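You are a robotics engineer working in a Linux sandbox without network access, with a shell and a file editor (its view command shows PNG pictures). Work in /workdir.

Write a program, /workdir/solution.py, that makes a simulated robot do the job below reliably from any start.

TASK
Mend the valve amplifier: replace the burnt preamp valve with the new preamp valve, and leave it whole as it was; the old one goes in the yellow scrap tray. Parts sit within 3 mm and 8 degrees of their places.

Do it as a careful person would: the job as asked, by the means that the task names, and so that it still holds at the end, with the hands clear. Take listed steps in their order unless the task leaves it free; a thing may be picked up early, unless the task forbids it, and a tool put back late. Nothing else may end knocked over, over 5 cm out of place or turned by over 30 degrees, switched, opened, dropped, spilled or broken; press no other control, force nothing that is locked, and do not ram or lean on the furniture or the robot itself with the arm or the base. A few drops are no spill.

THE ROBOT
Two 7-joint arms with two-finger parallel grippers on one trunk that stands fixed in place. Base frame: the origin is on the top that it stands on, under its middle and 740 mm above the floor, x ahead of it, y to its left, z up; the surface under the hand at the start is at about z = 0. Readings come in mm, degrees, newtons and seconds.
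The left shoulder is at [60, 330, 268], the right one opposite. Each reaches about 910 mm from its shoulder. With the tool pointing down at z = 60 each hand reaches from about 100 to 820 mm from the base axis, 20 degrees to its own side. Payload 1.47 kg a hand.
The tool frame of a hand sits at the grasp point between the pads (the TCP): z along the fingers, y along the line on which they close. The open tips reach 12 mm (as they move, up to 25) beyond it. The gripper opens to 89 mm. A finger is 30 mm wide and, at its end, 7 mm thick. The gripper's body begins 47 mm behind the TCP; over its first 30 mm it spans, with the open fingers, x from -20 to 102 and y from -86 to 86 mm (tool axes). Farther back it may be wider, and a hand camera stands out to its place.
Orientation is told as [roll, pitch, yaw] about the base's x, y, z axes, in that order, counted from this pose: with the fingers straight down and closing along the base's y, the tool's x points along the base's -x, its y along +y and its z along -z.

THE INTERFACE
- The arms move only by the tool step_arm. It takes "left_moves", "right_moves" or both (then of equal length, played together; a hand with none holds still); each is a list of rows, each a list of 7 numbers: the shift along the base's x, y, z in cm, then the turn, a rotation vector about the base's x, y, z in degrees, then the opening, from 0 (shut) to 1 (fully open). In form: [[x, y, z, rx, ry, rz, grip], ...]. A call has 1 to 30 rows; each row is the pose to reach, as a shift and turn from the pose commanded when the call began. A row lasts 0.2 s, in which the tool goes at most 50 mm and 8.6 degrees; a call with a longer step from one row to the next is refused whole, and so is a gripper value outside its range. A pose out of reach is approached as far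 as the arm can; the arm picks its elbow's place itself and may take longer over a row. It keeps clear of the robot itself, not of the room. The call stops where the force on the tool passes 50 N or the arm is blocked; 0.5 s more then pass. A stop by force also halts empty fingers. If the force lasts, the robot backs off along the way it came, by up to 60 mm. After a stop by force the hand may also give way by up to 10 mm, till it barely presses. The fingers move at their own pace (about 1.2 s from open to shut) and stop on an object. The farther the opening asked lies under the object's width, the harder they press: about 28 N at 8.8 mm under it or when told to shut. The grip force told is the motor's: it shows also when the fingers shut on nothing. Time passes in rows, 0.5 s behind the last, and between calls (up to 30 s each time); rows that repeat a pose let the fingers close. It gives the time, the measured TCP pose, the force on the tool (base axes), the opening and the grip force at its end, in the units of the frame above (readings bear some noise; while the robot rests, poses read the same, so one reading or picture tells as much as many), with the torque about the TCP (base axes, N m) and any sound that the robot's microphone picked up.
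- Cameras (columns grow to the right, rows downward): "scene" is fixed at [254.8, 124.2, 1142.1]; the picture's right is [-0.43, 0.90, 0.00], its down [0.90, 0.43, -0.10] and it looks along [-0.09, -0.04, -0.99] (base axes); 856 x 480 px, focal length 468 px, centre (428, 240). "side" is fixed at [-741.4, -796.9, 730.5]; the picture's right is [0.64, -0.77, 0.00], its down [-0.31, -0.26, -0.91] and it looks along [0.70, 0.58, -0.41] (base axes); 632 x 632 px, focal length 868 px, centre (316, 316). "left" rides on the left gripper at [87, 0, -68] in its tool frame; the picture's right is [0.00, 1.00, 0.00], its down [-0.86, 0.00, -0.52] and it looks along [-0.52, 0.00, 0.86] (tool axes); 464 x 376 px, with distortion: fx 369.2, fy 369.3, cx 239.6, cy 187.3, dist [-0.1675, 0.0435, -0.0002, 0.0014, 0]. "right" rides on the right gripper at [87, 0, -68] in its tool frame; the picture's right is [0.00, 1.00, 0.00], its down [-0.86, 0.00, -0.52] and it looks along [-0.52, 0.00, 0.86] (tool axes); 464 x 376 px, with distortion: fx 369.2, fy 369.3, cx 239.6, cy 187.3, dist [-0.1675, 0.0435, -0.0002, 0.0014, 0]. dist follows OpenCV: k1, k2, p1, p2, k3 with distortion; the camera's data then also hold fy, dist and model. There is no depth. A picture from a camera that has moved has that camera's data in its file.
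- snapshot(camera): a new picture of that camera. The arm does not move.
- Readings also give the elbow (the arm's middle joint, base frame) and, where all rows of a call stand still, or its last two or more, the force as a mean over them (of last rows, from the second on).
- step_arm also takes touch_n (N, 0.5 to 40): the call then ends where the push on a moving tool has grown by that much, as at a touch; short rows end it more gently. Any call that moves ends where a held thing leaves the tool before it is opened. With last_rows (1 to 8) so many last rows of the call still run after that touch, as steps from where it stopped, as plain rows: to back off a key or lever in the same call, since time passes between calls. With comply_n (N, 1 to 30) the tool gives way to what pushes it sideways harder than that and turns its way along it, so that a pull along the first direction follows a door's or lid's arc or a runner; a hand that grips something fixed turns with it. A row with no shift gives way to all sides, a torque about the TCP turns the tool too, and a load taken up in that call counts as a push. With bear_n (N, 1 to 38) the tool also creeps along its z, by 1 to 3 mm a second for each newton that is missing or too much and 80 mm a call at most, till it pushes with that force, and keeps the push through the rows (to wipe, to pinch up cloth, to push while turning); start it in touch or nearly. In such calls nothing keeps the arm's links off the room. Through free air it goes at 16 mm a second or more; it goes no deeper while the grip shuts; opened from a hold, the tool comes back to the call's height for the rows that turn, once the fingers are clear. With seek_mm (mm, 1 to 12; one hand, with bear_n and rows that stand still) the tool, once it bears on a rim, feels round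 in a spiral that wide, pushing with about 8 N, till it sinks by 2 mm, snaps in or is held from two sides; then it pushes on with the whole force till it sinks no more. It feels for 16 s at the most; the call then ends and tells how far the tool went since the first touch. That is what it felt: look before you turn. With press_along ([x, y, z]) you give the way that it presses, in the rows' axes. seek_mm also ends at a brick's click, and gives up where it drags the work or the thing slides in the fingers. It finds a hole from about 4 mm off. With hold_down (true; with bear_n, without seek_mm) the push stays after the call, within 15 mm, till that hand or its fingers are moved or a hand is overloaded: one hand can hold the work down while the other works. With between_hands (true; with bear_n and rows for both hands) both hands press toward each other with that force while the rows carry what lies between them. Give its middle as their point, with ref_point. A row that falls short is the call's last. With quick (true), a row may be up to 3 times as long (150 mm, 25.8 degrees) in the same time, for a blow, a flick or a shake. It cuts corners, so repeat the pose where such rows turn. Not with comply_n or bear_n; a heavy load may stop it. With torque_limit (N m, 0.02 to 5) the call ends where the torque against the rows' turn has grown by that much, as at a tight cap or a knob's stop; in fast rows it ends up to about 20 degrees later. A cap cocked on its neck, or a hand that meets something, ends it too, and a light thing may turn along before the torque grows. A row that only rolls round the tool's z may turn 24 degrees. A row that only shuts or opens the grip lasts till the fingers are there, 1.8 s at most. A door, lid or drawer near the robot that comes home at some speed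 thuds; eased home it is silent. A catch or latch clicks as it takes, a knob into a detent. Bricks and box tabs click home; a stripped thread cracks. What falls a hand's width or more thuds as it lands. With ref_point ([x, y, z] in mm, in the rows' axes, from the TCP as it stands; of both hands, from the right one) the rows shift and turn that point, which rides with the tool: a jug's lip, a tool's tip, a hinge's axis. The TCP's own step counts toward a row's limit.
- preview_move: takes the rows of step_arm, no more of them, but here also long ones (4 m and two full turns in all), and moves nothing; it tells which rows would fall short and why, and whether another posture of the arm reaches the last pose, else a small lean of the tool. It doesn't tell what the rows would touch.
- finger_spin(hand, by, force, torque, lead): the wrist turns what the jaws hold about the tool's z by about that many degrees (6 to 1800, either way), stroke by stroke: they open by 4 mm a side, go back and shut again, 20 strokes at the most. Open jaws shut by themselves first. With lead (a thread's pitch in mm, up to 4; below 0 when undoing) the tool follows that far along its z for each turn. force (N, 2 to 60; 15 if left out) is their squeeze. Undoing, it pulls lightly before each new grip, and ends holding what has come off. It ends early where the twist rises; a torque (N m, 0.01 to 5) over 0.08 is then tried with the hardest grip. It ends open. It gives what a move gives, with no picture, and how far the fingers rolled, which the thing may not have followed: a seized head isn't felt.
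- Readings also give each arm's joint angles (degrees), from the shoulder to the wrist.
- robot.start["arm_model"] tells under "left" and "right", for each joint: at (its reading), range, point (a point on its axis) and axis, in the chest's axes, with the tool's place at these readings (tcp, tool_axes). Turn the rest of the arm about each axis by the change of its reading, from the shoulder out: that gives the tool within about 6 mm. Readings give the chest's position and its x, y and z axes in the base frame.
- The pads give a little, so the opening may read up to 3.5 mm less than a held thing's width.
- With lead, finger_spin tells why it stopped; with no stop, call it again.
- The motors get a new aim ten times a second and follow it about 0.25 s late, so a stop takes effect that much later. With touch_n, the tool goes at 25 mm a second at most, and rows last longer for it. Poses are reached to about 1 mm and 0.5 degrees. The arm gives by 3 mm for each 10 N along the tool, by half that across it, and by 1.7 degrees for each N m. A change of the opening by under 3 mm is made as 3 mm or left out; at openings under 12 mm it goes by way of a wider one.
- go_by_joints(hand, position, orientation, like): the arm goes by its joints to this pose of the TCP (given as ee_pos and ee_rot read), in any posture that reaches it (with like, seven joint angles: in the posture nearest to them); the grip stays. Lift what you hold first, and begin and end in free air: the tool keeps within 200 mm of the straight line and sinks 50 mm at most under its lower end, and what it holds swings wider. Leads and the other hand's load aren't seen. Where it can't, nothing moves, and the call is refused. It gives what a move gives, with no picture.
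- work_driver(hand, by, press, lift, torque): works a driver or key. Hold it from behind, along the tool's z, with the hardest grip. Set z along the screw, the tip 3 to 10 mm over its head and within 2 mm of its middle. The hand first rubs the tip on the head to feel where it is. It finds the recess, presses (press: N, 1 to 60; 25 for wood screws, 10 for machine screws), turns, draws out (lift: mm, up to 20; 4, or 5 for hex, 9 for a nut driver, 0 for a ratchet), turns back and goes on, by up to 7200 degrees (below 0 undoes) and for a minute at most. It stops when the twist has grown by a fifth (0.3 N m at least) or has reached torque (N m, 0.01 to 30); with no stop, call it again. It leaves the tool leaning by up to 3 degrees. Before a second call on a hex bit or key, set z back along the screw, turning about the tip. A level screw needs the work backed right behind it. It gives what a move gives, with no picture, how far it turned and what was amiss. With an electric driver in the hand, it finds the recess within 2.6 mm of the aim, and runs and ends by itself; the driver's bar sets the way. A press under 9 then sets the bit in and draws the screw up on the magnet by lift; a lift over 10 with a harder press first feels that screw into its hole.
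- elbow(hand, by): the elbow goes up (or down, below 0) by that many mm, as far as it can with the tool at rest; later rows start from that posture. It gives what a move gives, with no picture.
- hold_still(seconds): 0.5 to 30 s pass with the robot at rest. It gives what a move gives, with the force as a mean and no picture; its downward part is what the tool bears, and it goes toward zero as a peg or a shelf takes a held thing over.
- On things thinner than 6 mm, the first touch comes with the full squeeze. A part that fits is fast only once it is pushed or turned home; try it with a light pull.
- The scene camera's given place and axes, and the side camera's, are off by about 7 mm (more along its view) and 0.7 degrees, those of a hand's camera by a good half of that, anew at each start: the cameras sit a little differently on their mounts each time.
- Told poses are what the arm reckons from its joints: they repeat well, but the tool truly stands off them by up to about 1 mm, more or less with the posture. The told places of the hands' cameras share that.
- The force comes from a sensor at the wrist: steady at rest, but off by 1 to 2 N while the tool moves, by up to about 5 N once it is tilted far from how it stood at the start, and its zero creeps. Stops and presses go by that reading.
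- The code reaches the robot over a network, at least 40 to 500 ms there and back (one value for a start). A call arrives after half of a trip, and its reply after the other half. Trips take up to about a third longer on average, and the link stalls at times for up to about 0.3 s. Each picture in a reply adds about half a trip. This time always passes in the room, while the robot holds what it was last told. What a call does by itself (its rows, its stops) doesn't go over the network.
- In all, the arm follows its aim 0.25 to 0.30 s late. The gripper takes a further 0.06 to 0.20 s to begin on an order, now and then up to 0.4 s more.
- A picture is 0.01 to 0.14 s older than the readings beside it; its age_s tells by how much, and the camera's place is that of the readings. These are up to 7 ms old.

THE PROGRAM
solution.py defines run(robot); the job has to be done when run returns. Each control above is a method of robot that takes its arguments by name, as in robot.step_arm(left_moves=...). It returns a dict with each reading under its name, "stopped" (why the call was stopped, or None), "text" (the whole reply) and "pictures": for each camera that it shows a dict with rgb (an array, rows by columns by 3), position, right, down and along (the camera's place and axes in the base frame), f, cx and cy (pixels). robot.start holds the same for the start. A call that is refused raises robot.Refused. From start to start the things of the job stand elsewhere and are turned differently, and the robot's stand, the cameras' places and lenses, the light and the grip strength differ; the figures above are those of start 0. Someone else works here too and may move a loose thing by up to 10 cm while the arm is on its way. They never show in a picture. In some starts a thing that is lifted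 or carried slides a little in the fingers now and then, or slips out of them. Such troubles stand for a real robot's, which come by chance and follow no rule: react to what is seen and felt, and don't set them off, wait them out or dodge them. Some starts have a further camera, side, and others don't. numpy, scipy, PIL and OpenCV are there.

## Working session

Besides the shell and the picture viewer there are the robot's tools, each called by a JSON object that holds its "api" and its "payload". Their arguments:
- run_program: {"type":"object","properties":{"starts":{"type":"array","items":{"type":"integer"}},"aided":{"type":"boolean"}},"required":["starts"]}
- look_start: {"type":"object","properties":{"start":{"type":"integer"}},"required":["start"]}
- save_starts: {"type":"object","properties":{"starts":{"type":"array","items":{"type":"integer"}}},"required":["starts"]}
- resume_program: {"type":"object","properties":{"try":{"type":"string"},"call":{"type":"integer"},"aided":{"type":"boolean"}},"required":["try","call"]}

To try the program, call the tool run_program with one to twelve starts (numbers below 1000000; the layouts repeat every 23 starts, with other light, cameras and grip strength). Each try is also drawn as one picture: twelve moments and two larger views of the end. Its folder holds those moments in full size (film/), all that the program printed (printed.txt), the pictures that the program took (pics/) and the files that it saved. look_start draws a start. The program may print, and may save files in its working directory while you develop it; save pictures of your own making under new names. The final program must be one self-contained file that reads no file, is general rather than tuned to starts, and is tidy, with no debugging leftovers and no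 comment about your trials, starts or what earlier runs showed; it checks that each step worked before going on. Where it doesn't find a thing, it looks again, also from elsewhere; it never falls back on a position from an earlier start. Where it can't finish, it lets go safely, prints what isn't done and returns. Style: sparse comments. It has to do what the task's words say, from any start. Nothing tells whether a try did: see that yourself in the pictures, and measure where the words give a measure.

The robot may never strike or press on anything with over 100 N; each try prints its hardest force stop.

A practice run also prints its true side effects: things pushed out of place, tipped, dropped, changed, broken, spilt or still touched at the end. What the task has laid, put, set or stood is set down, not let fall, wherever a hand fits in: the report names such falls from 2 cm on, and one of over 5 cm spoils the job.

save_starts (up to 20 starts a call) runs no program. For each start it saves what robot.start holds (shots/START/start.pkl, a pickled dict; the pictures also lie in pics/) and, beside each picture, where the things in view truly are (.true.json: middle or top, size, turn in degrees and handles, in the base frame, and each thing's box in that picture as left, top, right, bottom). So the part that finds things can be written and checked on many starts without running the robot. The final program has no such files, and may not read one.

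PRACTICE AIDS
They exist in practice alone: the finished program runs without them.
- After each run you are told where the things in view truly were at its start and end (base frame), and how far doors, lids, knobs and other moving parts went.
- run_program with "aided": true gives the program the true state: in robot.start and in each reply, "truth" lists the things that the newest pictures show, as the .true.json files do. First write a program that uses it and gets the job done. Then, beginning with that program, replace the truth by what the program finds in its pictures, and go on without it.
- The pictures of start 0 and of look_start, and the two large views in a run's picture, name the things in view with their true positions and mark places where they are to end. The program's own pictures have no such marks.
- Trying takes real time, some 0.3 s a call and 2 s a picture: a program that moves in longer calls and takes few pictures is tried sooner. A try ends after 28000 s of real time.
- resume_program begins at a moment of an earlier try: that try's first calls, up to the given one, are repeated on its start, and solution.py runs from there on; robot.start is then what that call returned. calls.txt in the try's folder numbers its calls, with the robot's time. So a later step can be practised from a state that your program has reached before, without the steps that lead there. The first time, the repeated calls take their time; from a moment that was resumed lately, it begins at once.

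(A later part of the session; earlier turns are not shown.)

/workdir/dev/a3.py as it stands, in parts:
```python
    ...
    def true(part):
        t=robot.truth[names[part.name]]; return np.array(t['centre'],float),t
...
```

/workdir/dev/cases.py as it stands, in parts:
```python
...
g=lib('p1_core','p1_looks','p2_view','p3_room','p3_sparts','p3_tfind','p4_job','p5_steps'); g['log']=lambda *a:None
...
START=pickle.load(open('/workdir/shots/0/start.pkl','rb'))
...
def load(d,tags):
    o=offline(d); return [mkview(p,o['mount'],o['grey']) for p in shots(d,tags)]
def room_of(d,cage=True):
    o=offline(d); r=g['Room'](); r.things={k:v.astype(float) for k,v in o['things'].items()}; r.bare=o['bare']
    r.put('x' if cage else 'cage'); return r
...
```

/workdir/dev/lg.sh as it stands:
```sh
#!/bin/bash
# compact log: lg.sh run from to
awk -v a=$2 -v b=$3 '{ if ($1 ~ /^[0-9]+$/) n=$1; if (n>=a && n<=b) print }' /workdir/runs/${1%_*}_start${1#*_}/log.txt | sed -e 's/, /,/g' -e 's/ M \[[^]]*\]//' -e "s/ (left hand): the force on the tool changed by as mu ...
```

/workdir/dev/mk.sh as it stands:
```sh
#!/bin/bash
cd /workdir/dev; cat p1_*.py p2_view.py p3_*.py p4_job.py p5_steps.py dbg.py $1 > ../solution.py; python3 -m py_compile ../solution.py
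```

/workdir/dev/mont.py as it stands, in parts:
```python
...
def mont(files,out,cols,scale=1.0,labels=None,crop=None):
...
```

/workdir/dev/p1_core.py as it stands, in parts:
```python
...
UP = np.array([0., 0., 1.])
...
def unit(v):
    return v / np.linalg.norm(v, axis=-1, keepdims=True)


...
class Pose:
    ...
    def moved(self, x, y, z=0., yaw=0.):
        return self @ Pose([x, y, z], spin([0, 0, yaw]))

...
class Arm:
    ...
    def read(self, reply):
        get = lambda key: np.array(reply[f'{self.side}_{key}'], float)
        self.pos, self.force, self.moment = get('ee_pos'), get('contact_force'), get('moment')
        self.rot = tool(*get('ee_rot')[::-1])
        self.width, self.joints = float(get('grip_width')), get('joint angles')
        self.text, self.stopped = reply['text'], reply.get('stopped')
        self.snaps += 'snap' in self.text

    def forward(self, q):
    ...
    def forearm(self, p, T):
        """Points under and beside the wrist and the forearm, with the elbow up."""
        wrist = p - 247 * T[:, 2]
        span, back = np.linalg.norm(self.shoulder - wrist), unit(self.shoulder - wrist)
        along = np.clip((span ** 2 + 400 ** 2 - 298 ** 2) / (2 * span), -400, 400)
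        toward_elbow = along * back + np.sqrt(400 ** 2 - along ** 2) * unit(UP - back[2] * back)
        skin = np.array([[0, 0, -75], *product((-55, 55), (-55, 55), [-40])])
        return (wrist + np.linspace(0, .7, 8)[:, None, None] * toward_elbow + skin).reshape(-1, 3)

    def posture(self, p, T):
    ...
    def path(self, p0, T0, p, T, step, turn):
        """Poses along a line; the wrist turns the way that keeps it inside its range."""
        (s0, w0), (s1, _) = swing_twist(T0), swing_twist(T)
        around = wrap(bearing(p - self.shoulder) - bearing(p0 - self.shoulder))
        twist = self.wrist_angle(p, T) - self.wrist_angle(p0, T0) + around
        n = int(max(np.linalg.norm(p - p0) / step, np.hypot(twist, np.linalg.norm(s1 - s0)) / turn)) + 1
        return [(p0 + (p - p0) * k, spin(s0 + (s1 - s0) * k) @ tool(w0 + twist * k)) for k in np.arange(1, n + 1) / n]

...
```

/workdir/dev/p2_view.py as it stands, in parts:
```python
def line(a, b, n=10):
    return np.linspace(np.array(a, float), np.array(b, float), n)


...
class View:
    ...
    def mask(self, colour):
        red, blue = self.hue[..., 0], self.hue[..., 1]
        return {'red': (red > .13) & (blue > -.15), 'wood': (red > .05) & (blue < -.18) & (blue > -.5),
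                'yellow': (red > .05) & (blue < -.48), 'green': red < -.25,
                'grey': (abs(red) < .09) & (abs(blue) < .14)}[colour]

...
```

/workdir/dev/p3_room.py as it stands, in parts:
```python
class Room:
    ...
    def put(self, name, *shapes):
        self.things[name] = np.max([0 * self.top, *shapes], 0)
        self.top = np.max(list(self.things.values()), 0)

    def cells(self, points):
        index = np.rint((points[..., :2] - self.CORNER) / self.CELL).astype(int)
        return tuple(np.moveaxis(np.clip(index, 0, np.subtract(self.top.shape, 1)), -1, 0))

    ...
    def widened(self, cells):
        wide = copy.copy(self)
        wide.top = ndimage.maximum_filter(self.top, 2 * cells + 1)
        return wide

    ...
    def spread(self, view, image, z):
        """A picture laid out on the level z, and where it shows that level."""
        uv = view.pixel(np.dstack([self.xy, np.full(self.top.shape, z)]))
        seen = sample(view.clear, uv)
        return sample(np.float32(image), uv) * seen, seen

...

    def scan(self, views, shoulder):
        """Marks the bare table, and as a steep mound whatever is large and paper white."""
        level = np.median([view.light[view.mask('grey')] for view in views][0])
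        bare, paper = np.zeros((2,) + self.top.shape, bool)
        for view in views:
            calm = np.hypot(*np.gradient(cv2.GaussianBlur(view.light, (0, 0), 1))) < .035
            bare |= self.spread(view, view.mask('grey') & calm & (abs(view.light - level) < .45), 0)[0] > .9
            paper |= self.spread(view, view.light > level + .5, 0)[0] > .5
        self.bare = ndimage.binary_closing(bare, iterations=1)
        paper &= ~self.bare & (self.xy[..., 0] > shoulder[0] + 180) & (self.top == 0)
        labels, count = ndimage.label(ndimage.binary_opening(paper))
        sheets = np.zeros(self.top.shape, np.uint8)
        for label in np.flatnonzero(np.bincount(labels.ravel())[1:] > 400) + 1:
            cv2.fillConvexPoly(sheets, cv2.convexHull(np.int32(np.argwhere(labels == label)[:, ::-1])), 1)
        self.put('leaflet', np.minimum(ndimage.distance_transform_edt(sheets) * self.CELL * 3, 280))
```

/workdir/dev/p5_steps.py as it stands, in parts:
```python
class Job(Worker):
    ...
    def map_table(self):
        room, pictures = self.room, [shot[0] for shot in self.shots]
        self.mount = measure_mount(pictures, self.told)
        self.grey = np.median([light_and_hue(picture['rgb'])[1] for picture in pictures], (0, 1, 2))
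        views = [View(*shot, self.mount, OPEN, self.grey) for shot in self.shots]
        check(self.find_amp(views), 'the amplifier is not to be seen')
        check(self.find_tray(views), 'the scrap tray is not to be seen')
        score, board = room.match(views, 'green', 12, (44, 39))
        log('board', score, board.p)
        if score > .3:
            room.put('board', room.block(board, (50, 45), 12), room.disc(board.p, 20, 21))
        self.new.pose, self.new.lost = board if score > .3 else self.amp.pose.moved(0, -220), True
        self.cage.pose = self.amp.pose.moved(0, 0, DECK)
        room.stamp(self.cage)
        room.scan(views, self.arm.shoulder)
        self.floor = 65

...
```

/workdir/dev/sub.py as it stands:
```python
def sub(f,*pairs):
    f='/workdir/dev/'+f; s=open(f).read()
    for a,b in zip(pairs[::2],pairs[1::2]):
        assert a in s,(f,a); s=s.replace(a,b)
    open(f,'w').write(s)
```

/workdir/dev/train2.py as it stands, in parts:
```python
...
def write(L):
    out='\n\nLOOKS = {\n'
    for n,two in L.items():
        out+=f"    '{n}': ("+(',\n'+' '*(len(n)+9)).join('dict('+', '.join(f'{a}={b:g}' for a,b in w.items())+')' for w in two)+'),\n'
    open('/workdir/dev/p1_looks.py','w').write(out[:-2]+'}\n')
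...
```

```bash
cd /workdir/dev && ./lg.sh 024_28 22 60 260 | grep -v " snap " | cut -c1-220; echo ......; ./lg.sh 024_28 118 160 260 | grep -v " snap " | cut -c1-220
```

```text
refit cage 1 [-0.12 -0.54 -0.   -0.    0.   -0.05] 0.81 | T [135.0,20.0,115.0] -90.0 0
23 34.8 [134.6,19.6,218.2] [0.0,-0.1,90.1] F [0.2,0.3,0.1] w 29.6 J [109,-33,-29,145,-17,66,2]  
24 37.6 [134.8,19.9,176.1] [0.0,-0.1,90.1] F [0.1,0.2,0.1] w 29.6 J [108,-30,-30,150,-17,57,1] {'touch_n': 4} 
25 39.2 [134.7,19.9,176.0] [0.0,-0.1,90.0] F [-0.2,-0.1,-0.1] w 11.9 J [108,-30,-30,150,-17,57,1]  
refit cage 1 [-0.77 -0.1   0.    0.   -0.    0.18] 0.45 | T [135.0,20.0,115.0] -90.0 0
27 44.1 [135.0,20.1,275.9] [0.0,-0.1,90.0] F [0.0,0.2,-2.7] w 11.9 J [110,-35,-26,137,-15,76,2]  ['heard: pop']
29 50.0 [276.2,455.8,190.6] [0.0,0.0,90.0] F [0.0,0.2,-2.8] w 11.9 J [56,-99,-51,152,-58,115,-57]  
30 52.0 [287.9,490.8,135.0] [-0.2,-0.1,90.0] F [-4.8,0.9,13.2] w 6.5 J [47,-97,-64,154,-69,107,-67]  
31 53.1 [287.1,490.8,135.0] [0.0,-0.1,90.0] F [0.3,0.2,0.2] w 0.0 J [47,-96,-64,154,-69,107,-67] {'touch_n': 2} ["stopped in row 2 TOUCH
TROUBLE the cage slipped out | T [288.0,492.0,55.0] -90.0 0
32 56.1 [287.5,490.6,235.8] [-0.1,-0.1,90.0] F [-0.1,0.1,0.0] w 0.0 J [53,-88,-48,142,-54,112,-65]  
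33 elbo l t 57.6 [287.5,490.3,235.1] [0.1,-0.1,90.0] F [-0.2,0.2,0.2] w 0.0 J [31,-64,-46,146,-41,89,-82] {'by': 120} 
35 60.4 [208.8,480.9,403.8] [0.2,-0.2,80.2] F [0.3,0.1,0.0] w 0.0 J [30,-65,-26,122,-27,117,-94]  
38 63.0 [316.1,393.1,377.7] [0.1,-0.1,105.0] F [-0.2,0.2,0.2] w 0.0 J [28,-46,-23,125,-17,97,-65]  
41 67.3 [385.0,520.2,377.8] [0.1,-0.1,-164.9] F [0.0,0.0,0.0] w 0.0 J [6,-22,-28,111,-10,88,-5]  
refit cage 3 [ 0.89 -0.4  -0.   -0.    0.   -2.09] 0.91 | T [288.0,492.0,55.0] -90.0 0
43 70.1 [384.9,520.0,377.7] [0.1,-0.1,-165.0] F [0.0,-0.1,0.1] w 29.9 J [6,-22,-28,111,-10,88,-5]  
45 74.5 [289.1,491.4,157.4] [0.1,0.1,89.7] F [0.2,0.3,0.2] w 29.9 J [18,-51,-50,156,-40,68,-91]  
grasp 0.28 30 [288.9  491.63 116.  ] [-0.    0.   89.91]
refit cage 1 [-0.42 -0.52 -0.   -0.   -0.    0.1 ] 0.73 | T [288.0,492.0,55.0] -90.0 0
47 76.2 [289.1,491.5,157.6] [0.1,0.1,89.8] F [0.1,0.2,0.2] w 29.9 J [18,-51,-50,156,-40,68,-91]  
48 79.0 [288.0,490.8,115.5] [0.1,0.1,89.8] F [0.2,0.1,0.2] w 29.9 J [19,-47,-56,160,-45,59,-90] {'touch_n': 4} 
49 80.6 [288.2,490.7,115.5] [0.1,0.1,89.8] F [1.0,-0.1,0.2] w 11.9 J [19,-47,-56,160,-45,59,-90]  
refit cage 1 [-0.21 -0.06  0.    0.   -0.    0.29] 0.38 | T [288.0,492.0,55.0] -90.0 0
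51 85.4 [287.9,491.3,215.7] [0.1,0.2,89.7] F [0.0,0.3,-3.0] w 11.9 J [18,-54,-43,149,-34,78,-92]  
52 elbo l t 87.2 [287.8,491.0,215.3] [0.1,0.2,89.8] F [0.2,0.1,-2.9] w 11.9 J [-14,-40,-17,152,-12,67,-114] {'by': 120} ['left hand out of reach,approached as far as the arm can: row 1']
54 89.5 [287.0,491.2,130.9] [0.0,0.1,90.3] F [0.1,0.2,-2.9] w 11.9 J [-14,-32,-21,162,-15,50,-113]  
55 91.8 [287.0,491.3,115.6] [0.0,0.1,90.3] F [0.2,0.1,-3.0] w 11.9 J [-14,-30,-22,163,-15,46,-113] {'touch_n': 2} ["stopped in row 7 TOUCH
56 93.2 [287.4,491.4,115.6] [0.0,0.1,90.3] F [0.0,0.0,0.0] w 25.5 J [-14,-30,-22,163,-15,46,-113]  
57 95.0 [287.1,491.3,158.1] [0.0,0.1,90.2] F [0.0,0.2,-0.1] w 25.5 J [-14,-36,-20,159,-14,56,-113]  
58 96.3 [287.1,491.4,158.0] [0.0,0.1,90.3] F [0.0,0.2,-0.2] w 39.4 J [-14,-36,-20,159,-14,56,-113]  
60 100.8 [135.0,76.6,155.1] [0.1,-0.2,0.0] F [0.4,0.3,-0.2] w 39.4 J [52,-40,21,161,15,57,-119]  
......
118 193.4 [101.1,-154.1,144.8] [0.1,0.0,44.9] F [0.1,0.5,-0.1] w 50.7 J [57,9,28,120,-5,50,-45]  
121 197.4 [95.1,-133.8,144.6] [-0.1,0.1,-30.0] F [0.3,0.0,-0.2] w 50.7 J [50,6,35,125,-4,49,-121]  
found [ 111.3  -132.34    0.     89.34   33.99] -1.97 | T [112.0,-139.0,24.0] 14.0 42
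123 elbo l t 205.8 [95.2,-134.2,145.0] [-0.1,0.1,-30.0] F [0.3,0.1,0.0] w 50.7 J [50,6,35,125,-4,49,-120] {'by': 120} ['left hand out of reach,approached as far as the arm can: row 1']
125 208.7 [244.1,-102.2,258.7] [0.1,-0.1,-25.1] F [0.2,0.3,0.0] w 50.7 J [39,-1,26,113,0,68,-138]  
128 211.7 [218.7,-221.1,281.5] [-0.1,0.2,14.9] F [0.2,0.3,0.2] w 50.7 J [55,20,22,83,-7,77,-86]  
131 216.0 [273.5,-288.8,258.7] [-0.2,-0.1,104.8] F [0.1,0.4,0.0] w 50.7 J [67,41,7,53,-5,85,-2]  
lead [ 127.22 -170.08    0.    107.75   74.72] -2.37
134 224.9 [140.9,-168.1,136.2] [0.0,0.0,-135.0] F [0.1,0.2,-0.2] w 50.7 J [87,12,-6,117,1,50,124]  
137 229.3 [145.2,-191.9,136.2] [0.0,-0.2,135.2] F [0.2,0.4,0.1] w 50.7 J [78,17,2,111,0,52,36]  
140 234.2 [143.2,-177.7,151.1] [0.0,0.0,30.1] F [0.3,0.3,-0.1] w 50.7 J [72,13,8,113,-2,53,-67]  
143 237.7 [115.5,-175.4,136.7] [0.2,0.0,-30.1] F [0.3,0.2,0.2] w 50.7 J [68,13,15,115,-5,51,-122]  
found [ 119.27 -151.76    0.    298.99   90.  ] -4.08 | T [112.0,-139.0,24.0] 14.0 42
146 248.4 [259.5,-267.5,224.7] [-0.1,0.2,-39.9] F [0.3,0.0,0.0] w 50.7 J [64,33,10,72,-5,75,-145]  
149 254.7 [300.6,-275.5,224.1] [0.2,0.0,123.2] F [0.2,0.3,0.2] w 50.7 J [76,39,-14,62,9,78,7]  
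150 257.5 [317.0,-277.6,224.6] [-0.1,0.0,-170.0] F [0.5,0.3,0.1] w 50.7 J [81,43,-25,57,17,81,69]  
153 260.8 [197.8,-272.1,224.7] [0.2,-0.2,-125.1] F [0.3,0.4,-0.1] w 50.7 J [102,33,-35,76,19,75,120]  
155 elbo l t 265.6 [197.9,-272.1,224.7] [0.2,-0.2,-125.2] F [0.2,0.2,-0.1] w 50.7 J [102,34,-35,76,19,75,120] {'by': 120} ['left hand out of reach,approached as far as the arm can: row 1']
157 268.7 [173.3,82.2,258.3] [0.2,-0.1,-110.0] F [0.3,0.1,0.0] w 50.7 J [102,-47,-27,146,-20,78,157]  
160 271.3 [306.6,60.2,259.2] [0.2,0.1,-135.1] F [0.3,0.4,0.0] w 50.7 J [111,-37,-51,131,-29,76,119]  
```

```bash
cd /workdir/dev && grep -n TROUBLE /workdir/runs/024_start27/log.txt; ./lg.sh 024_27 20 60 330 | grep -v " snap " | cut -c1-300; grep -E "\[-?[0-9.]+, -?[4-6][0-9]\.[0-9], " /workdir/runs/020_start19/log.txt | cut -c1-200 | head -5
```

```text
33:TROUBLE the cage did not come up | T [135.0, 70.0, 116.0] -90.0 0
187:TROUBLE the cage did not come up | T [269.0, 519.0, 55.0] -91.0 0
21 34.7 [134.7,69.7,217.7] [0.0,0.1,89.9] F [-0.1,-0.1,0.2] w 30.0 J [114,-49,-33,151,-25,74,8]  
grasp 0.01 30 [134.67  69.79 176.  ] [ 0.    0.   89.99]
refit cage 1 [ 0.48  0.57  0.    0.    0.   -0.06] 0.84 | T [135.0,70.0,115.0] -90.0 0
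23 36.3 [135.8,70.7,217.8] [-0.1,0.0,89.9] F [0.1,-0.4,0.2] w 30.0 J [114,-49,-33,152,-25,74,8]  
24 39.2 [135.5,70.3,175.7] [0.0,0.0,89.9] F [0.0,-0.1,0.1] w 30.0 J [113,-47,-37,157,-29,66,9] {'touch_n': 4} 
25 40.8 [135.3,70.5,175.7] [0.0,0.0,89.9] F [-1.3,0.7,0.3] w 12.0 J [113,-47,-37,157,-28,66,9]  ['heard: pop']
refit cage 1 [-0.3  -0.19  0.    0.   -0.    0.11] 0.62 | T [135.0,70.0,115.0] -90.0 0
27 45.3 [134.9,70.4,264.0] [0.0,0.1,89.9] F [-0.1,-0.1,-0.2] w 0.0 J [115,-50,-30,145,-23,81,8]  ['stopped in row 17 (left hand): the held thing left the tool; the commanded pose is now the measured one']
TROUBLE the cage did not come up | T [135.0,70.0,116.0] -90.0 0
28 46.3 [134.9,70.3,263.9] [-0.1,0.0,89.9] F [-0.1,-0.1,-0.1] w 0.0 J [115,-50,-30,145,-22,81,8]  
30 50.8 [230.5,90.1,370.7] [0.0,0.0,-165.3] F [-0.3,0.0,0.1] w 0.0 J [83,-37,-19,124,-11,91,83]  
33 55.8 [129.1,-26.9,370.4] [-0.1,0.2,89.8] F [-0.2,-0.4,-0.2] w 0.0 J [116,-25,-28,114,-11,88,0]  
36 60.7 [42.5,101.6,370.4] [-0.2,-0.1,-15.2] F [0.2,0.1,-0.2] w 0.0 J [144,-56,-24,130,-20,102,-69]  
refit cage 3 [  2.37 -10.78   0.02   0.    -0.    -4.91] 0.22 | T [135.0,70.0,116.0] -90.0 0
refit cage 3 [-0.44 -2.62  0.12  0.    0.    1.97] 0.43 | T [135.0,70.0,116.0] -90.0 0
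38 64.4 [42.6,101.6,370.3] [-0.2,-0.1,-15.1] F [0.1,-0.1,0.0] w 30.0 J [144,-56,-24,130,-20,102,-69]  
40 69.0 [134.8,69.4,218.2] [0.1,0.1,89.9] F [-0.3,-0.2,0.1] w 30.0 J [105,-45,-26,152,-19,71,2]  
grasp 0.21 30 [134.47  69.4  176.12] [ 0.   -0.   89.97]
refit cage 1 [ 0.58  2.26  0.    0.    0.   -0.57] 0.73 | T [135.0,70.0,116.0] -90.0 0
42 70.7 [134.9,71.8,218.2] [0.1,0.2,89.3] F [-0.2,0.0,0.1] w 30.0 J [105,-46,-26,152,-20,71,2]  
43 73.5 [135.5,72.0,176.0] [0.1,0.1,89.3] F [-0.2,-0.2,0.0] w 30.0 J [104,-43,-28,158,-21,63,1] {'touch_n': 4} 
44 75.2 [135.1,72.0,176.1] [0.1,0.2,89.6] F [-2.1,-0.2,0.2] w 12.0 J [104,-43,-28,158,-21,63,2]  
refit cage 1 [ 0.11 -0.07 -0.    0.    0.   -0.48] 0.45 | T [135.0,70.0,116.0] -90.0 0
46 80.1 [134.9,72.1,276.4] [0.1,0.1,89.3] F [-0.2,0.0,-2.9] w 12.0 J [105,-47,-23,144,-16,80,1]  
48 86.0 [267.2,505.6,190.7] [0.1,0.2,89.3] F [-0.4,0.0,-2.9] w 12.0 J [48,-97,-53,148,-61,114,-69]  
49 87.9 [266.9,519.5,131.5] [0.1,0.2,89.3] F [-0.2,-0.1,-2.9] w 12.0 J [39,-95,-65,154,-69,105,-75]  
50 90.4 [267.2,519.5,114.7] [0.1,0.2,89.3] F [-0.3,-0.3,-2.5] w 12.0 J [38,-96,-68,155,-73,104,-76] {'touch_n': 2} ["stopped in row 9 TOUCH
51 91.9 [267.2,519.6,114.7] [0.1,0.2,89.3] F [-0.2,-0.1,0.2] w 25.6 J [38,-96,-68,155,-73,104,-76]  
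52 93.7 [266.7,519.4,156.7] [0.1,0.2,89.3] F [-0.2,0.1,-0.1] w 25.6 J [40,-93,-60,151,-65,106,-75]  
53 95.3 [266.7,519.4,156.6] [0.1,0.2,89.3] F [-0.4,0.2,-0.2] w 39.7 J [40,-93,-60,151,-65,106,-75]  
54 elbo l t 96.7 [267.1,519.4,156.7] [0.1,0.1,89.3] F [0.0,0.1,0.8] w 39.7 J [26,-69,-59,154,-54,83,-86] {'by': 120} 
56 101.0 [134.2,125.9,154.2] [0.1,0.0,0.0] F [-0.3,0.0,0.1] w 39.7 J [90,-54,-20,168,-18,65,-94]  
refit shield 1 [-0.57 -0.57  0.   -0.    0.   -0.  ] 1.0 | T [135.0,126.0,89.0] -90.0 0
58 102.8 [135.1,125.7,155.1] [0.0,0.1,0.0] F [-0.2,-0.1,-0.2] w 39.7 J [90,-54,-20,168,-18,65,-94]  
59 105.6 [135.5,125.5,114.3] [0.0,0.1,0.0] F [-0.1,0.1,0.3] w 39.7 J [89,-49,-24,173,-22,55,-93] {'touch_n': 4} 
60 107.3 [135.5,125.6,114.2] [0.1,0.1,0.0] F [-0.2,0.4,0.2] w 26.0 J [89,-49,-24,173,-22,55,-93]  ['heard: pop']
11 step l t 20.0 [143.2, 45.8, 271.6] [0.0, 0.1, -105.1] F [-0.1, 0.0, -0.1] M [0.01, -0.03, 0.0] w 88.8 J [75, -36, -1, 141, 0, 74, 149]  
134 step l t 170.1 [307.9, -185.7, 116.7] [33.5, 57.0, 57.8] F [-0.1, 0.4, 0.0] M [-0.02, -0.04, 0.08] w 20.4 J [19, 54, 36, 80, 28, 79, -102]  ['the left wrist leant on something, up to 5 N']
135 step l t 172.7 [323.8, -178.7, 48.1] [-0.1, 67.9, 19.8] F [0.1, 0.2, -0.1] M [0.0, -0.02, 0.04] w 20.4 J [18, 68, 38, 73, 23, 80, -125]  ['the left wrist leant on something, up to 7 N']
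136 step l t 174.9 [323.8, -178.9, 32.3] [-0.1, 68.1, 19.9] F [0.1, -0.1, 2.1] M [-0.02, 0.02, 0.06] w 20.4 J [18, 70, 38, 71, 23, 80, -126] {'touch_n': 2} ['the left forearm leant on something, up to
137 step l t 176.1 [325.0, -178.0, 32.0] [-0.1, 68.1, 19.9] F [0.1, 0.3, 0.3] M [0.0, -0.06, 0.06] w 35.5 J [18, 70, 38, 71, 23, 80, -126]  
```

```bash
cd /workdir/dev && ./lg.sh 024_28 160 260 300 | grep -v " snap " | cut -c1-240
```

```text
160 271.3 [306.6,60.2,259.2] [0.2,0.1,-135.1] F [0.3,0.4,0.0] w 50.7 J [111,-37,-51,131,-29,76,119]  
162 elbo l t 273.3 [305.9,59.6,258.6] [0.2,0.1,-135.0] F [0.2,0.4,0.0] w 50.7 J [79,-24,-27,132,-11,69,103] {'by': 120} ['left hand out of reach,approached as far as the arm can: row 1']
164 277.9 [292.7,-70.2,258.5] [-0.1,-0.2,119.9] F [0.3,0.2,0.1] w 50.7 J [92,-2,-32,114,-1,68,1]  
lead [ 103.79 -128.59    0.    107.72   63.42] 3.07
167 285.9 [117.1,-125.1,138.8] [-0.2,0.1,-135.1] F [0.2,0.2,0.3] w 50.7 J [107,5,-24,127,2,48,125]  
170 290.4 [120.8,-148.9,138.3] [0.0,-0.2,135.0] F [0.1,0.4,0.0] w 50.7 J [97,9,-15,121,3,49,35]  
173 294.2 [116.0,-130.1,154.5] [0.1,0.1,59.8] F [0.2,0.2,0.2] w 50.7 J [93,4,-11,125,1,50,-38]  
176 298.6 [91.4,-133.0,138.6] [0.1,0.1,-30.1] F [0.1,0.2,0.0] w 50.7 J [98,5,-12,125,1,48,-125]  
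found [ 111.58 -132.03    0.     84.11   34.05] -1.43 | T [112.0,-139.0,24.0] 14.0 42
178 307.7 [91.4,-133.0,138.6] [0.1,0.1,-30.1] F [0.2,0.3,0.2] w 38.8 J [98,5,-12,125,1,48,-125]  
180 313.0 [113.5,-146.0,86.1] [6.9,-12.7,92.7] F [-0.1,0.4,0.4] w 38.8 J [98,23,-18,110,14,61,-14]  
grasp 134.93 39 [ 113.6  -146.01   44.72] [15.33 -4.09 92.84]
sight [ 1.99 -4.69  0.5 ] 1.72 | T [112.0,-139.0,24.0] 14.0 42
182 314.7 [113.5,-146.0,86.2] [6.9,-12.6,92.7] F [0.0,0.2,0.4] w 38.8 J [98,23,-18,110,14,61,-14]  
183 317.4 [113.7,-145.3,44.6] [6.9,-12.7,92.7] F [0.0,0.1,0.3] w 38.8 J [98,27,-18,112,17,56,-17] {'touch_n': 4} 
184 319.1 [113.8,-145.3,44.8] [6.9,-12.6,92.7] F [-0.1,0.2,0.8] w 21.1 J [98,27,-18,112,17,56,-17]  
185 321.9 [113.4,-145.6,74.5] [6.9,-12.7,92.7] F [0.1,0.2,-0.3] w 21.1 J [98,24,-19,111,15,60,-15]  
TROUBLE there is no place for the new valve | T [111.0,-140.0,53.0] 13.0 43
186 324.9 [114.0,-146.0,174.2] [6.9,-12.6,92.7] F [-0.1,0.1,0.1] w 21.1 J [98,15,-19,105,10,73,-11]  
TROUBLE there is no place for the new valve | T [111.0,-140.0,153.0] 13.0 43
187 327.7 [113.5,-146.0,259.3] [6.9,-12.7,92.7] F [0.1,0.3,0.0] w 21.1 J [100,12,-22,95,9,86,-10]  
TROUBLE there is no place for the new valve | T [111.0,-139.0,238.0] 13.0 43
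188 328.8 [113.9,-146.1,259.6] [6.9,-12.7,92.7] F [0.1,0.3,0.3] w 21.1 J [100,12,-22,95,9,86,-10]  
TROUBLE there is no place for the new valve | T [111.0,-140.0,238.0] 13.0 43
189 329.8 [113.9,-146.1,259.7] [6.9,-12.6,92.7] F [0.2,0.4,0.3] w 21.1 J [100,12,-22,95,9,86,-10]  
TROUBLE there is no place for the new valve | T [111.0,-140.0,238.0] 13.0 43
190 330.9 [113.9,-146.1,259.7] [6.9,-12.6,92.7] F [0.1,0.2,0.2] w 21.1 J [100,12,-22,95,9,86,-10]  
TROUBLE there is no place for the new valve | T [111.0,-140.0,238.0] 13.0 43
191 336.1 [113.6,-145.8,194.0] [6.9,-12.7,92.7] F [0.1,0.1,0.2] w 20.7 J [99,14,-20,103,10,76,-11] {'touch_n': 3} 
192 341.3 [113.9,-145.8,128.9] [6.9,-12.6,92.7] F [-0.1,0.3,0.2] w 20.4 J [100,19,-21,108,13,67,-13] {'touch_n': 3} 
193 346.5 [113.6,-145.5,63.3] [6.9,-12.7,92.7] F [0.0,0.0,0.2] w 20.4 J [98,25,-18,111,15,58,-16] {'touch_n': 3} 
194 349.0 [113.5,-145.9,45.0] [6.9,-12.7,92.7] F [0.1,0.4,1.1] w 20.4 J [97,27,-18,111,16,56,-16] {'touch_n': 3} ["stopped in row 8 TOUCH
195 350.4 [113.4,-145.9,44.9] [6.9,-12.7,92.7] F [0.2,0.1,0.4] w 35.7 J [97,27,-18,111,16,56,-16]  
196 352.2 [113.4,-145.6,90.7] [6.8,-12.4,92.7] F [-0.1,0.0,0.3] w 35.7 J [98,22,-18,111,13,61,-14]  
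197 355.0 [113.6,-145.8,319.4] [6.8,-12.5,92.7] F [-0.3,0.2,0.0] w 35.7 J [99,12,-21,86,9,96,-8]  
```

```bash
cd /workdir/dev && python3 - <<'E'
from cases import *
ims=[]
for d in ('024_start41','024_start28','024_start27'):
    r=room_of(d,True); im=cv2.applyColorMap(np.uint8(np.clip(np.sqrt(r.top)*16,0,255)),cv2.COLORMAP_JET); im[(r.top==0)&r.bare]=(90,90,90); im=im[::-1,::-1].copy(); ims.append(im)
r=cv2.imread('/workdir/runs/024_start41/v129_new_valve_over.png'); print(r.shape)
ims.append(cv2.resize(r,(480,300)))
cv2.imwrite('/tmp/m1.png',np.vstack([np.hstack(ims[:2]),np.hstack(ims[2:])]))
E
ls /workdir/runs/024_start41/*over*
```

```text
(376, 464, 3)
/workdir/runs/024_start41/v022_cage_over.png
/workdir/runs/024_start41/v038_shield_over.png
/workdir/runs/024_start41/v053_burnt_valve_over.png
/workdir/runs/024_start41/v103_new_valve_over.png
/workdir/runs/024_start41/v129_new_valve_over.png
/workdir/runs/024_start41/v156_new_valve_over.png
/workdir/runs/024_start41/v184_new_valve_over.png
/workdir/runs/024_start41/v213_new_valve_over.png
```

View /tmp/m1.png

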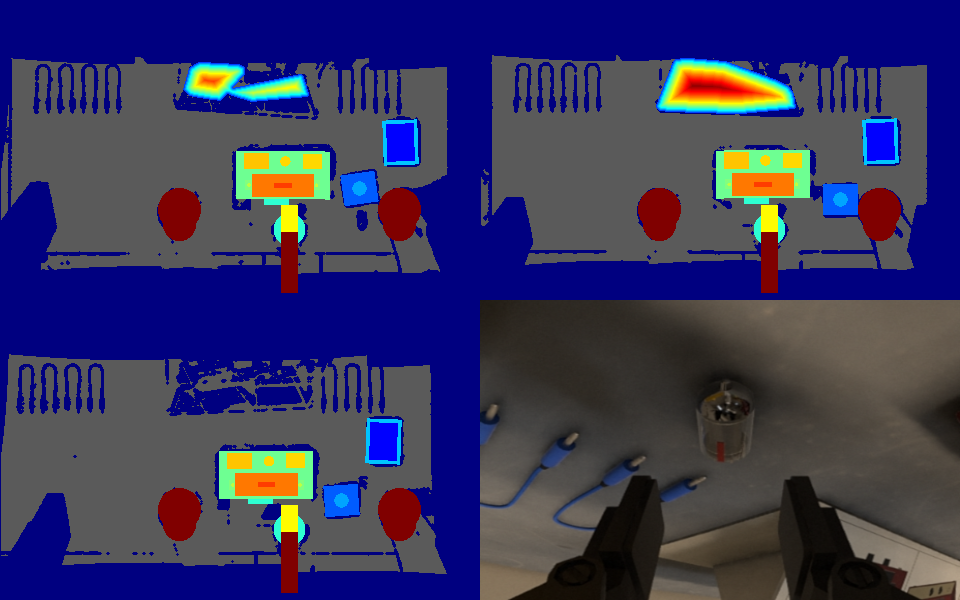

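View /workdir/runs/024_start41/film.png

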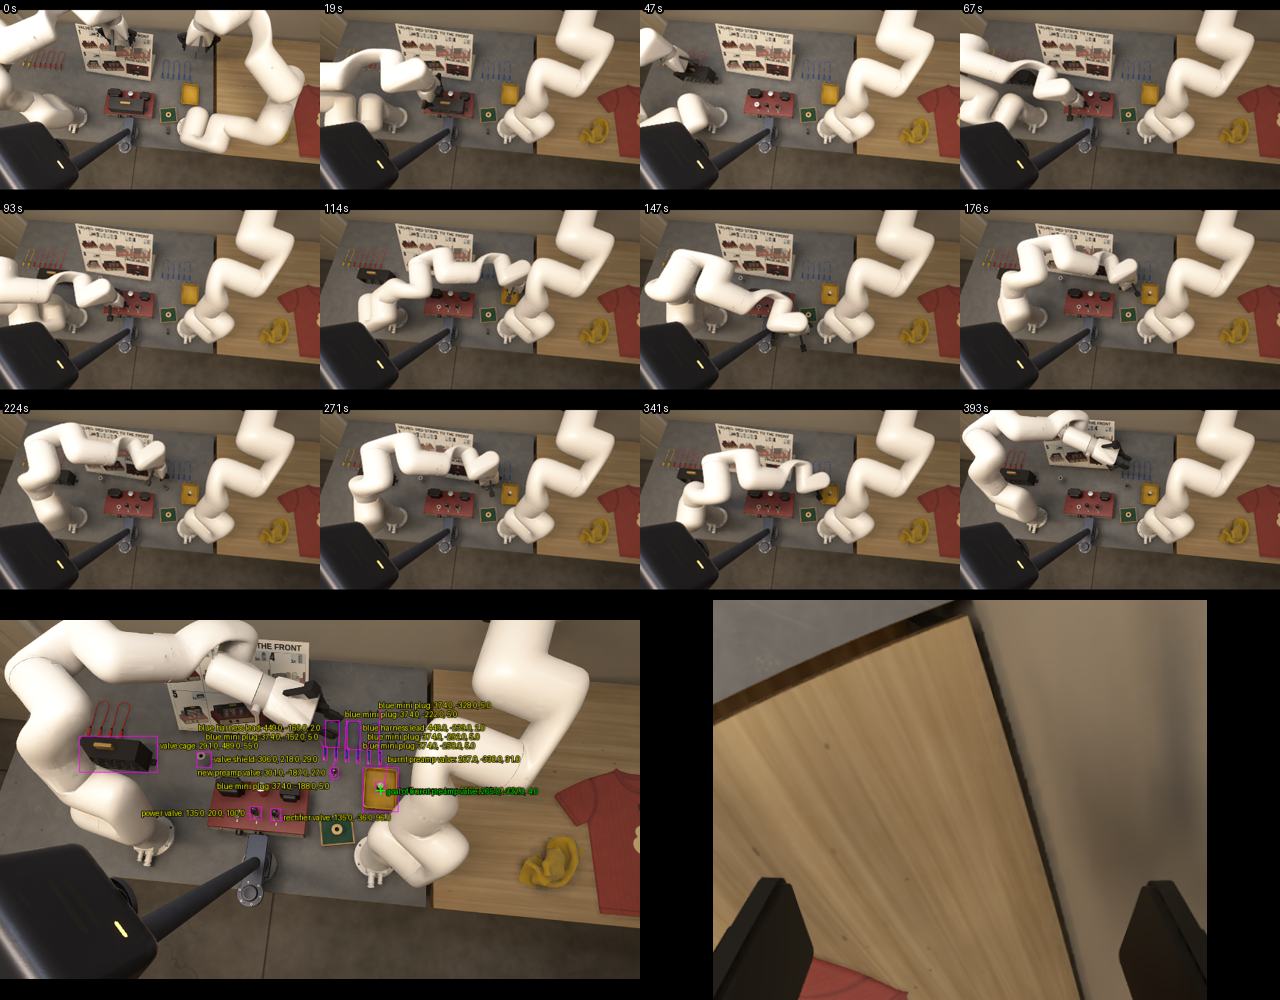

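```bash
cd /workdir && python3 - <<'E'
import json,glob
for n in range(23):
    for f in glob.glob(f'shots/{n}/pics/*scene*.true.json'):
        J=json.load(open(f)); J=J if isinstance(J,list) else J.get('things',J)
        print(n,[(t['centre'],t.get('size'),t['yaw'],t.get('tilt')) for t in J if 'leaflet' in t['name']],[t['centre'] for t in J if 'new pre' in t['name']],[t['centre'] for t in J if 'tray' in t['name']][:1])
E
```

```text
Traceback (most recent call last):
  File "<stdin>", line 5, in <module>
KeyError: 'centre'
```

```bash
cd /workdir && python3 - <<'E'
import json,glob
for n in range(23):
    for f in glob.glob(f'shots/{n}/pics/*scene*.true.json'):
        J=json.load(open(f)); J=J if isinstance(J,list) else J.get('things',J)
        if n==0: print([t for t in J if 'leaflet' in t['name']])
        c=lambda t:t.get('centre',t.get('middle',t.get('top')))
        print(n,[(c(t),t.get('size'),t.get('yaw')) for t in J if 'leaflet' in t['name']],[c(t) for t in J if 'new pre' in t['name']],[c(t) for t in J if 'tray' in t['name']][:1],[c(t) for t in J if 'board' in t['name']][:1])
E
```

```text
[{'name': 'amplifier leaflet', 'centre': [458.0, 176.0, 133.0], 'size': [420.0, 193.0, 265.0], 'yaw': -109.0, 'tilt': 0, 'foot_top_z': [0.0, 265.0], 'box': [330, 288, 498, 480]}]
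0 [([458.0, 176.0, 133.0], [420.0, 193.0, 265.0], -109.0)] [[107.0, -235.0, 39.0]] [[265.0, -332.0, 4.0]] []
1 [([460.0, 141.0, 133.0], [420.0, 193.0, 265.0], -88.0)] [[131.0, -202.0, 39.0]] [[265.0, -332.0, 4.0]] []
2 [([466.0, 230.0, 133.0], [420.0, 193.0, 265.0], -84.0)] [[115.0, -221.0, 39.0]] [[265.0, -282.0, 4.0]] [[127.0, -186.0, 11.0]]
3 [([450.0, 165.0, 133.0], [420.0, 193.0, 265.0], -97.0)] [[148.0, -101.0, 27.0]] [[265.0, -282.0, 4.0]] []
4 [([453.0, 154.0, 133.0], [420.0, 193.0, 265.0], -87.0)] [[142.0, -214.0, 27.0]] [[265.0, -282.0, 4.0]] []
5 [([443.0, 118.0, 133.0], [420.0, 193.0, 265.0], -92.0)] [[112.0, -139.0, 24.0]] [[265.0, -332.0, 4.0]] []
6 [([457.0, 176.0, 133.0], [420.0, 193.0, 265.0], -93.0)] [[83.0, -166.0, 39.0]] [[265.0, -282.0, 4.0]] [[110.0, -146.0, 11.0]]
7 [([456.0, 154.0, 133.0], [420.0, 193.0, 265.0], -69.0)] [[67.0, -219.0, 39.0]] [[265.0, -332.0, 4.0]] []
8 [([449.0, 138.0, 133.0], [420.0, 193.0, 265.0], -91.0)] [[145.0, -181.0, 39.0]] [[265.0, -332.0, 4.0]] []
9 [([462.0, 165.0, 133.0], [420.0, 193.0, 265.0], -102.0)] [[69.0, -158.0, 39.0]] [[265.0, -332.0, 4.0]] []
10 [([445.0, 136.0, 133.0], [420.0, 193.0, 265.0], -90.0)] [[42.0, -174.0, 27.0]] [[265.0, -282.0, 4.0]] []
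11 [([451.0, 173.0, 133.0], [420.0, 193.0, 265.0], -104.0)] [[159.0, -254.0, 39.0]] [[265.0, -332.0, 4.0]] []
12 [([447.0, 134.0, 133.0], [420.0, 193.0, 265.0], -90.0)] [[143.0, -159.0, 27.0]] [[265.0, -332.0, 4.0]] []
13 [([458.0, 160.0, 133.0], [420.0, 193.0, 265.0], -72.0)] [[120.0, -114.0, 39.0]] [[265.0, -282.0, 4.0]] []
14 [([447.0, 83.0, 133.0], [420.0, 193.0, 265.0], -87.0)] [[117.0, -235.0, 39.0]] [[265.0, -332.0, 4.0]] []
15 [([466.0, 103.0, 133.0], [420.0, 193.0, 265.0], -92.0)] [[104.0, -179.0, 39.0]] [[265.0, -332.0, 4.0]] [[109.0, -214.0, 11.0]]
16 [([456.0, 192.0, 133.0], [420.0, 193.0, 265.0], -95.0)] [[156.0, -268.0, 27.0]] [[265.0, -332.0, 4.0]] []
17 [([445.0, 134.0, 133.0], [420.0, 193.0, 265.0], -94.0)] [[131.0, -238.0, 39.0]] [[265.0, -332.0, 4.0]] []
18 [([447.0, 123.0, 133.0], [420.0, 193.0, 265.0], -94.0)] [[35.0, -217.0, 10.0]] [[265.0, -332.0, 4.0]] []
19 [([443.0, 84.0, 133.0], [420.0, 193.0, 265.0], -87.0)] [[195.0, -240.0, 10.0]] [[265.0, -332.0, 4.0]] []
20 [([444.0, 186.0, 133.0], [420.0, 193.0, 265.0], -93.0)] [[108.0, -210.0, 27.0]] [[265.0, -282.0, 4.0]] []
21 [([464.0, 131.0, 133.0], [420.0, 193.0, 265.0], -85.0)] [[146.0, -201.0, 39.0]] [[265.0, -332.0, 4.0]] []
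22 [([459.0, 124.0, 133.0], [420.0, 193.0, 265.0], -87.0)] [[156.0, -260.0, 39.0]] [[265.0, -332.0, 4.0]] [[130.0, -218.0, 11.0]]
```

```bash
cd /workdir/dev && python3 - <<'E'
from sub import sub
s=open('p3_room.py').read()
i=s.index('    def scan(self')
s=s[:i]+'''    def scan(self, views):
        """Marks the bare table, and as a steep mound whatever bounds it at the back."""
        level, x = np.median(views[0].light[views[0].mask('grey')]), self.xy[..., 0]
        for view in views:
            calm = np.hypot(*np.gradient(cv2.GaussianBlur(view.light, (0, 0), 1))) < .035
            self.bare |= self.spread(view, view.mask('grey') & calm & (abs(view.light - level) < .45), 0)[0] > .9
        self.bare = ndimage.binary_closing(self.bare)
        unknown = ~self.bare & (self.widened(10).top == 0) & (x > 260) & (np.cumsum(self.bare & (x > 0), 0) > 15)
        behind = np.cumsum(ndimage.uniform_filter(unknown * 1., 15) > .6, 0) > 0
        depth = ndimage.distance_transform_edt(ndimage.binary_dilation(behind, iterations=5)) * self.CELL
        self.put('leaflet', np.minimum(2.5 * depth, 290))
'''
open('p3_room.py','w').write(s)
sub('p5_steps.py',"room.scan(views, self.arm.shoulder)","room.scan(views)")
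E
rm -f /tmp/cache_*.pkl; cat > t_map.py <<'E'
from cases import *
ims=[];labs=[]
for d in sys.argv[1:]:
    r=room_of(d,True); im=cv2.applyColorMap(np.uint8(np.clip(np.sqrt(r.top)*14,0,255)),cv2.COLORMAP_JET); im[(r.top==0)&r.bare]=(90,90,90)
    n=int(d.split('start')[1])%23
    import json; J=json.load(open(glob.glob(f'/workdir/shots/{n}/pics/*scene*.true.json')[0])); J=J if isinstance(J,list) else J.get('things',J)
    t=[t for t in J if 'leaflet' in t['name']][0]; P=g['Pose']().moved(*t['centre'],t['yaw'])([[210,96,0],[-210,96,0],[-210,-96,0],[210,-96,0]])
    cv2.polylines(im,[np.int32(np.array(r.cells(P)).T[:,::-1])],True,(255,255,255))
    ims.append(im[::-1,::-1,::-1][20:250].copy()); labs.append(d)
mont(ims,'/tmp/m1.png',3,1,labs)
E
OMP_NUM_THREADS=1 python3 t_map.py 024_start41 024_start28 024_start27 024_start29 023_start26 023_start31 020_start19 020_start2 $(ls /workdir/runs | grep -E "^01[2-9]" | grep -E "start(0|7|13|11|9|23|30|44|45|60|62|65)$" | head -13)
```

```text
(no output)
```

View /tmp/m1.png

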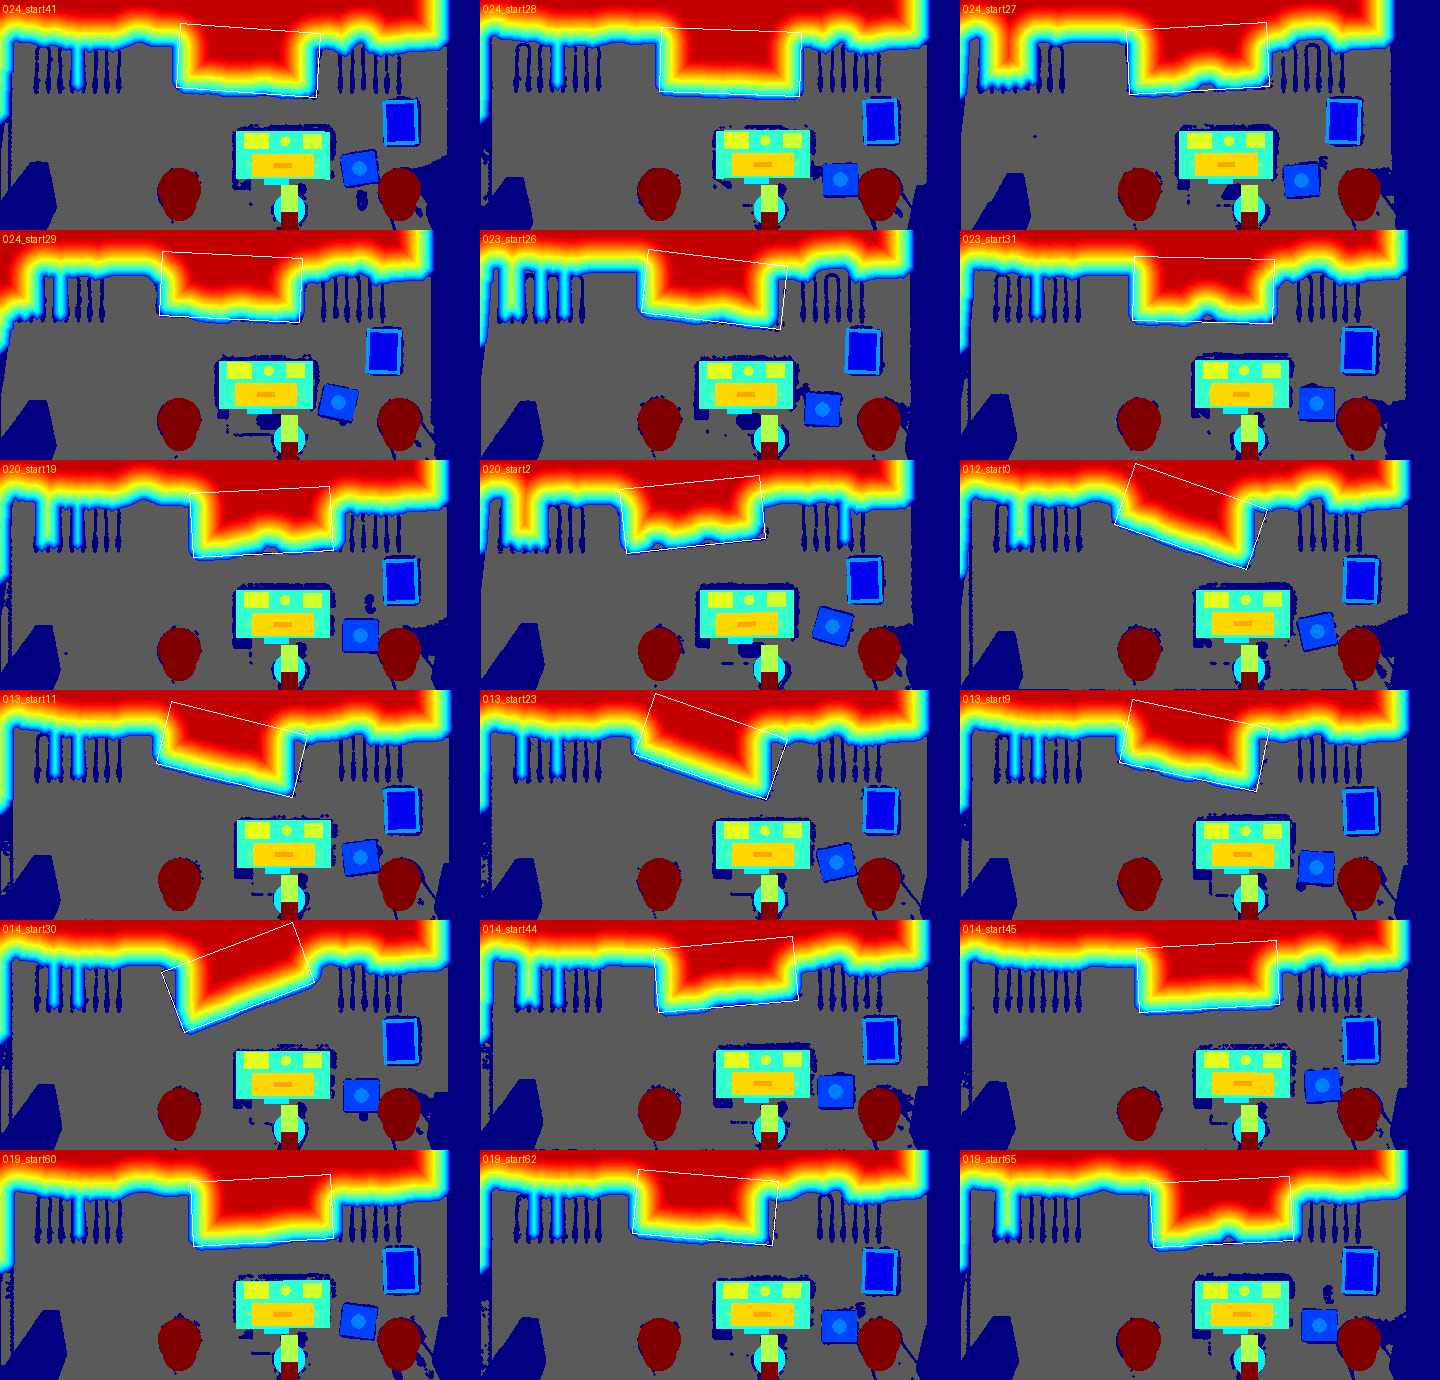

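```bash
cd /workdir/dev && python3 - <<'E'
from sub import sub
sub('p3_room.py',"""        behind = np.cumsum(ndimage.uniform_filter(unknown * 1., 15) > .6, 0) > 0
        depth = ndimage.distance_transform_edt(ndimage.binary_dilation(behind, iterations=5)) * self.CELL
        self.put('leaflet', np.minimum(2.5 * depth, 290))
""","""        depth = np.cumsum(np.cumsum(ndimage.uniform_filter(unknown * 1., 17) > .68, 0) > 0, 0) * self.CELL
        depth = ndimage.grey_closing(ndimage.grey_opening(depth, (1, 61)), (1, 41))
        self.put('leaflet', np.minimum(2.3 * ndimage.maximum_filter(depth, 19), 285))
""","as a steep mound whatever","as a steep slope whatever")
sub('p1_core.py',"""        wrist = p - 247 * T[:, 2]
        span, back = np.linalg.norm(self.shoulder - wrist), unit(self.shoulder - wrist)
        along = np.clip((span ** 2 + 400 ** 2 - 298 ** 2) / (2 * span), -400, 400)
        toward_elbow = along * back + np.sqrt(400 ** 2 - along ** 2) * unit(UP - back[2] * back)
        skin = np.array([[0, 0, -75], *product((-55, 55), (-55, 55), [-40])])
        return (wrist + np.linspace(0, .7, 8)[:, None, None] * toward_elbow + skin).reshape(-1, 3)
""","""        wrist = flange = p - 247 * T[:, 2]
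        for _ in range(3):
            span, back = np.linalg.norm(self.shoulder - wrist), unit(self.shoulder - wrist)
            along = np.clip((span ** 2 + 351 ** 2 - 298 ** 2) / (2 * span), -351, 351)
            rise = along * back + np.sqrt(351 ** 2 - along ** 2) * unit(UP - back[2] * back)
            wrist = flange + 76 * unit(rise - rise @ T[:, 2] * T[:, 2] + 1e-6)
        skin = np.array([[0, 0, -70], *product((-55, 55), (-55, 55), [-40])])
        return (np.r_[[flange], line(wrist, wrist + .7 * rise, 8)][:, None] + skin).reshape(-1, 3)
""")
E
grep -n "shoulder =" p1_core.py; python3 - <<'E'
import sys; sys.path.insert(0,'/workdir/dev')
from cases import *
globals().update({k:v for k,v in g.items() if k!='log'})
np.set_printoptions(precision=0,suppress=True,linewidth=200)
a=Arm(types.SimpleNamespace(start=START),'left'); print(a.points,a.shoulder,a.limits.T)
for q in ([18,70,38,71,23,80,-126],[20,55,18,120,-69,-51,-1],[60,34,5,103,-4,42,-71],[85,24,6,127,-28,11,-54]):
    p,T,pts,ax=a.forward(np.array(q,float)); F=a.forearm(p,T).reshape(-1,5,3)[:,0]+[0,0,70]
    print(p,'elbow',pts[3],'wrist',pts[4],pts[5],pts[6],'| model',F[0],F[1],F[1]+(F[-1]-F[1])/.7)
E
```

```text
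90:        self.shoulder = self.points[0]
[[ 60. 330. 268.]
 [ 60. 330. 268.]
 [ 28. 343. 559.]
 [ 68. 308. 565.]
 [332.  78. 573.]
 [332.  78. 573.]
 [390.  28. 476.]] [ 60. 330. 268.] [[-175. -116. -175.   -3. -175.  -95. -175.]
 [ 175.  118.  175.  181.  175.  178.  175.]]
[ 338. -179.   35.] elbow [325. 210. 329.] wrist [510. -44. 171.] [510. -44. 171.] [ 466. -128.   93.] | model [549. -95. 131.] [510. -47. 175.] [278. 149. 351.]
[ 325. -162.   47.] elbow [307. 223. 395.] wrist [363.  92.  74.] [363.  92.  74.] [345. -26. 106.] | model [358.  63. 144.] [313.  44. 203.] [187. 187. 498.]
[ 309. -192.   40.] elbow [159. 148. 482.] wrist [ 277. -118.  285.] [ 277. -118.  285.] [ 308. -189.  189.] | model [ 307. -188.  286.] [ 274. -119.  285.] [149. 143. 482.]
[  33. -217.   41.] elbow [ 69. 163. 514.] wrist [ 56. -71. 253.] [ 56. -71. 253.] [  26. -167.  183.] | model [  21. -135.  274.] [ 37. -65. 250.] [ 50. 165. 515.]
```

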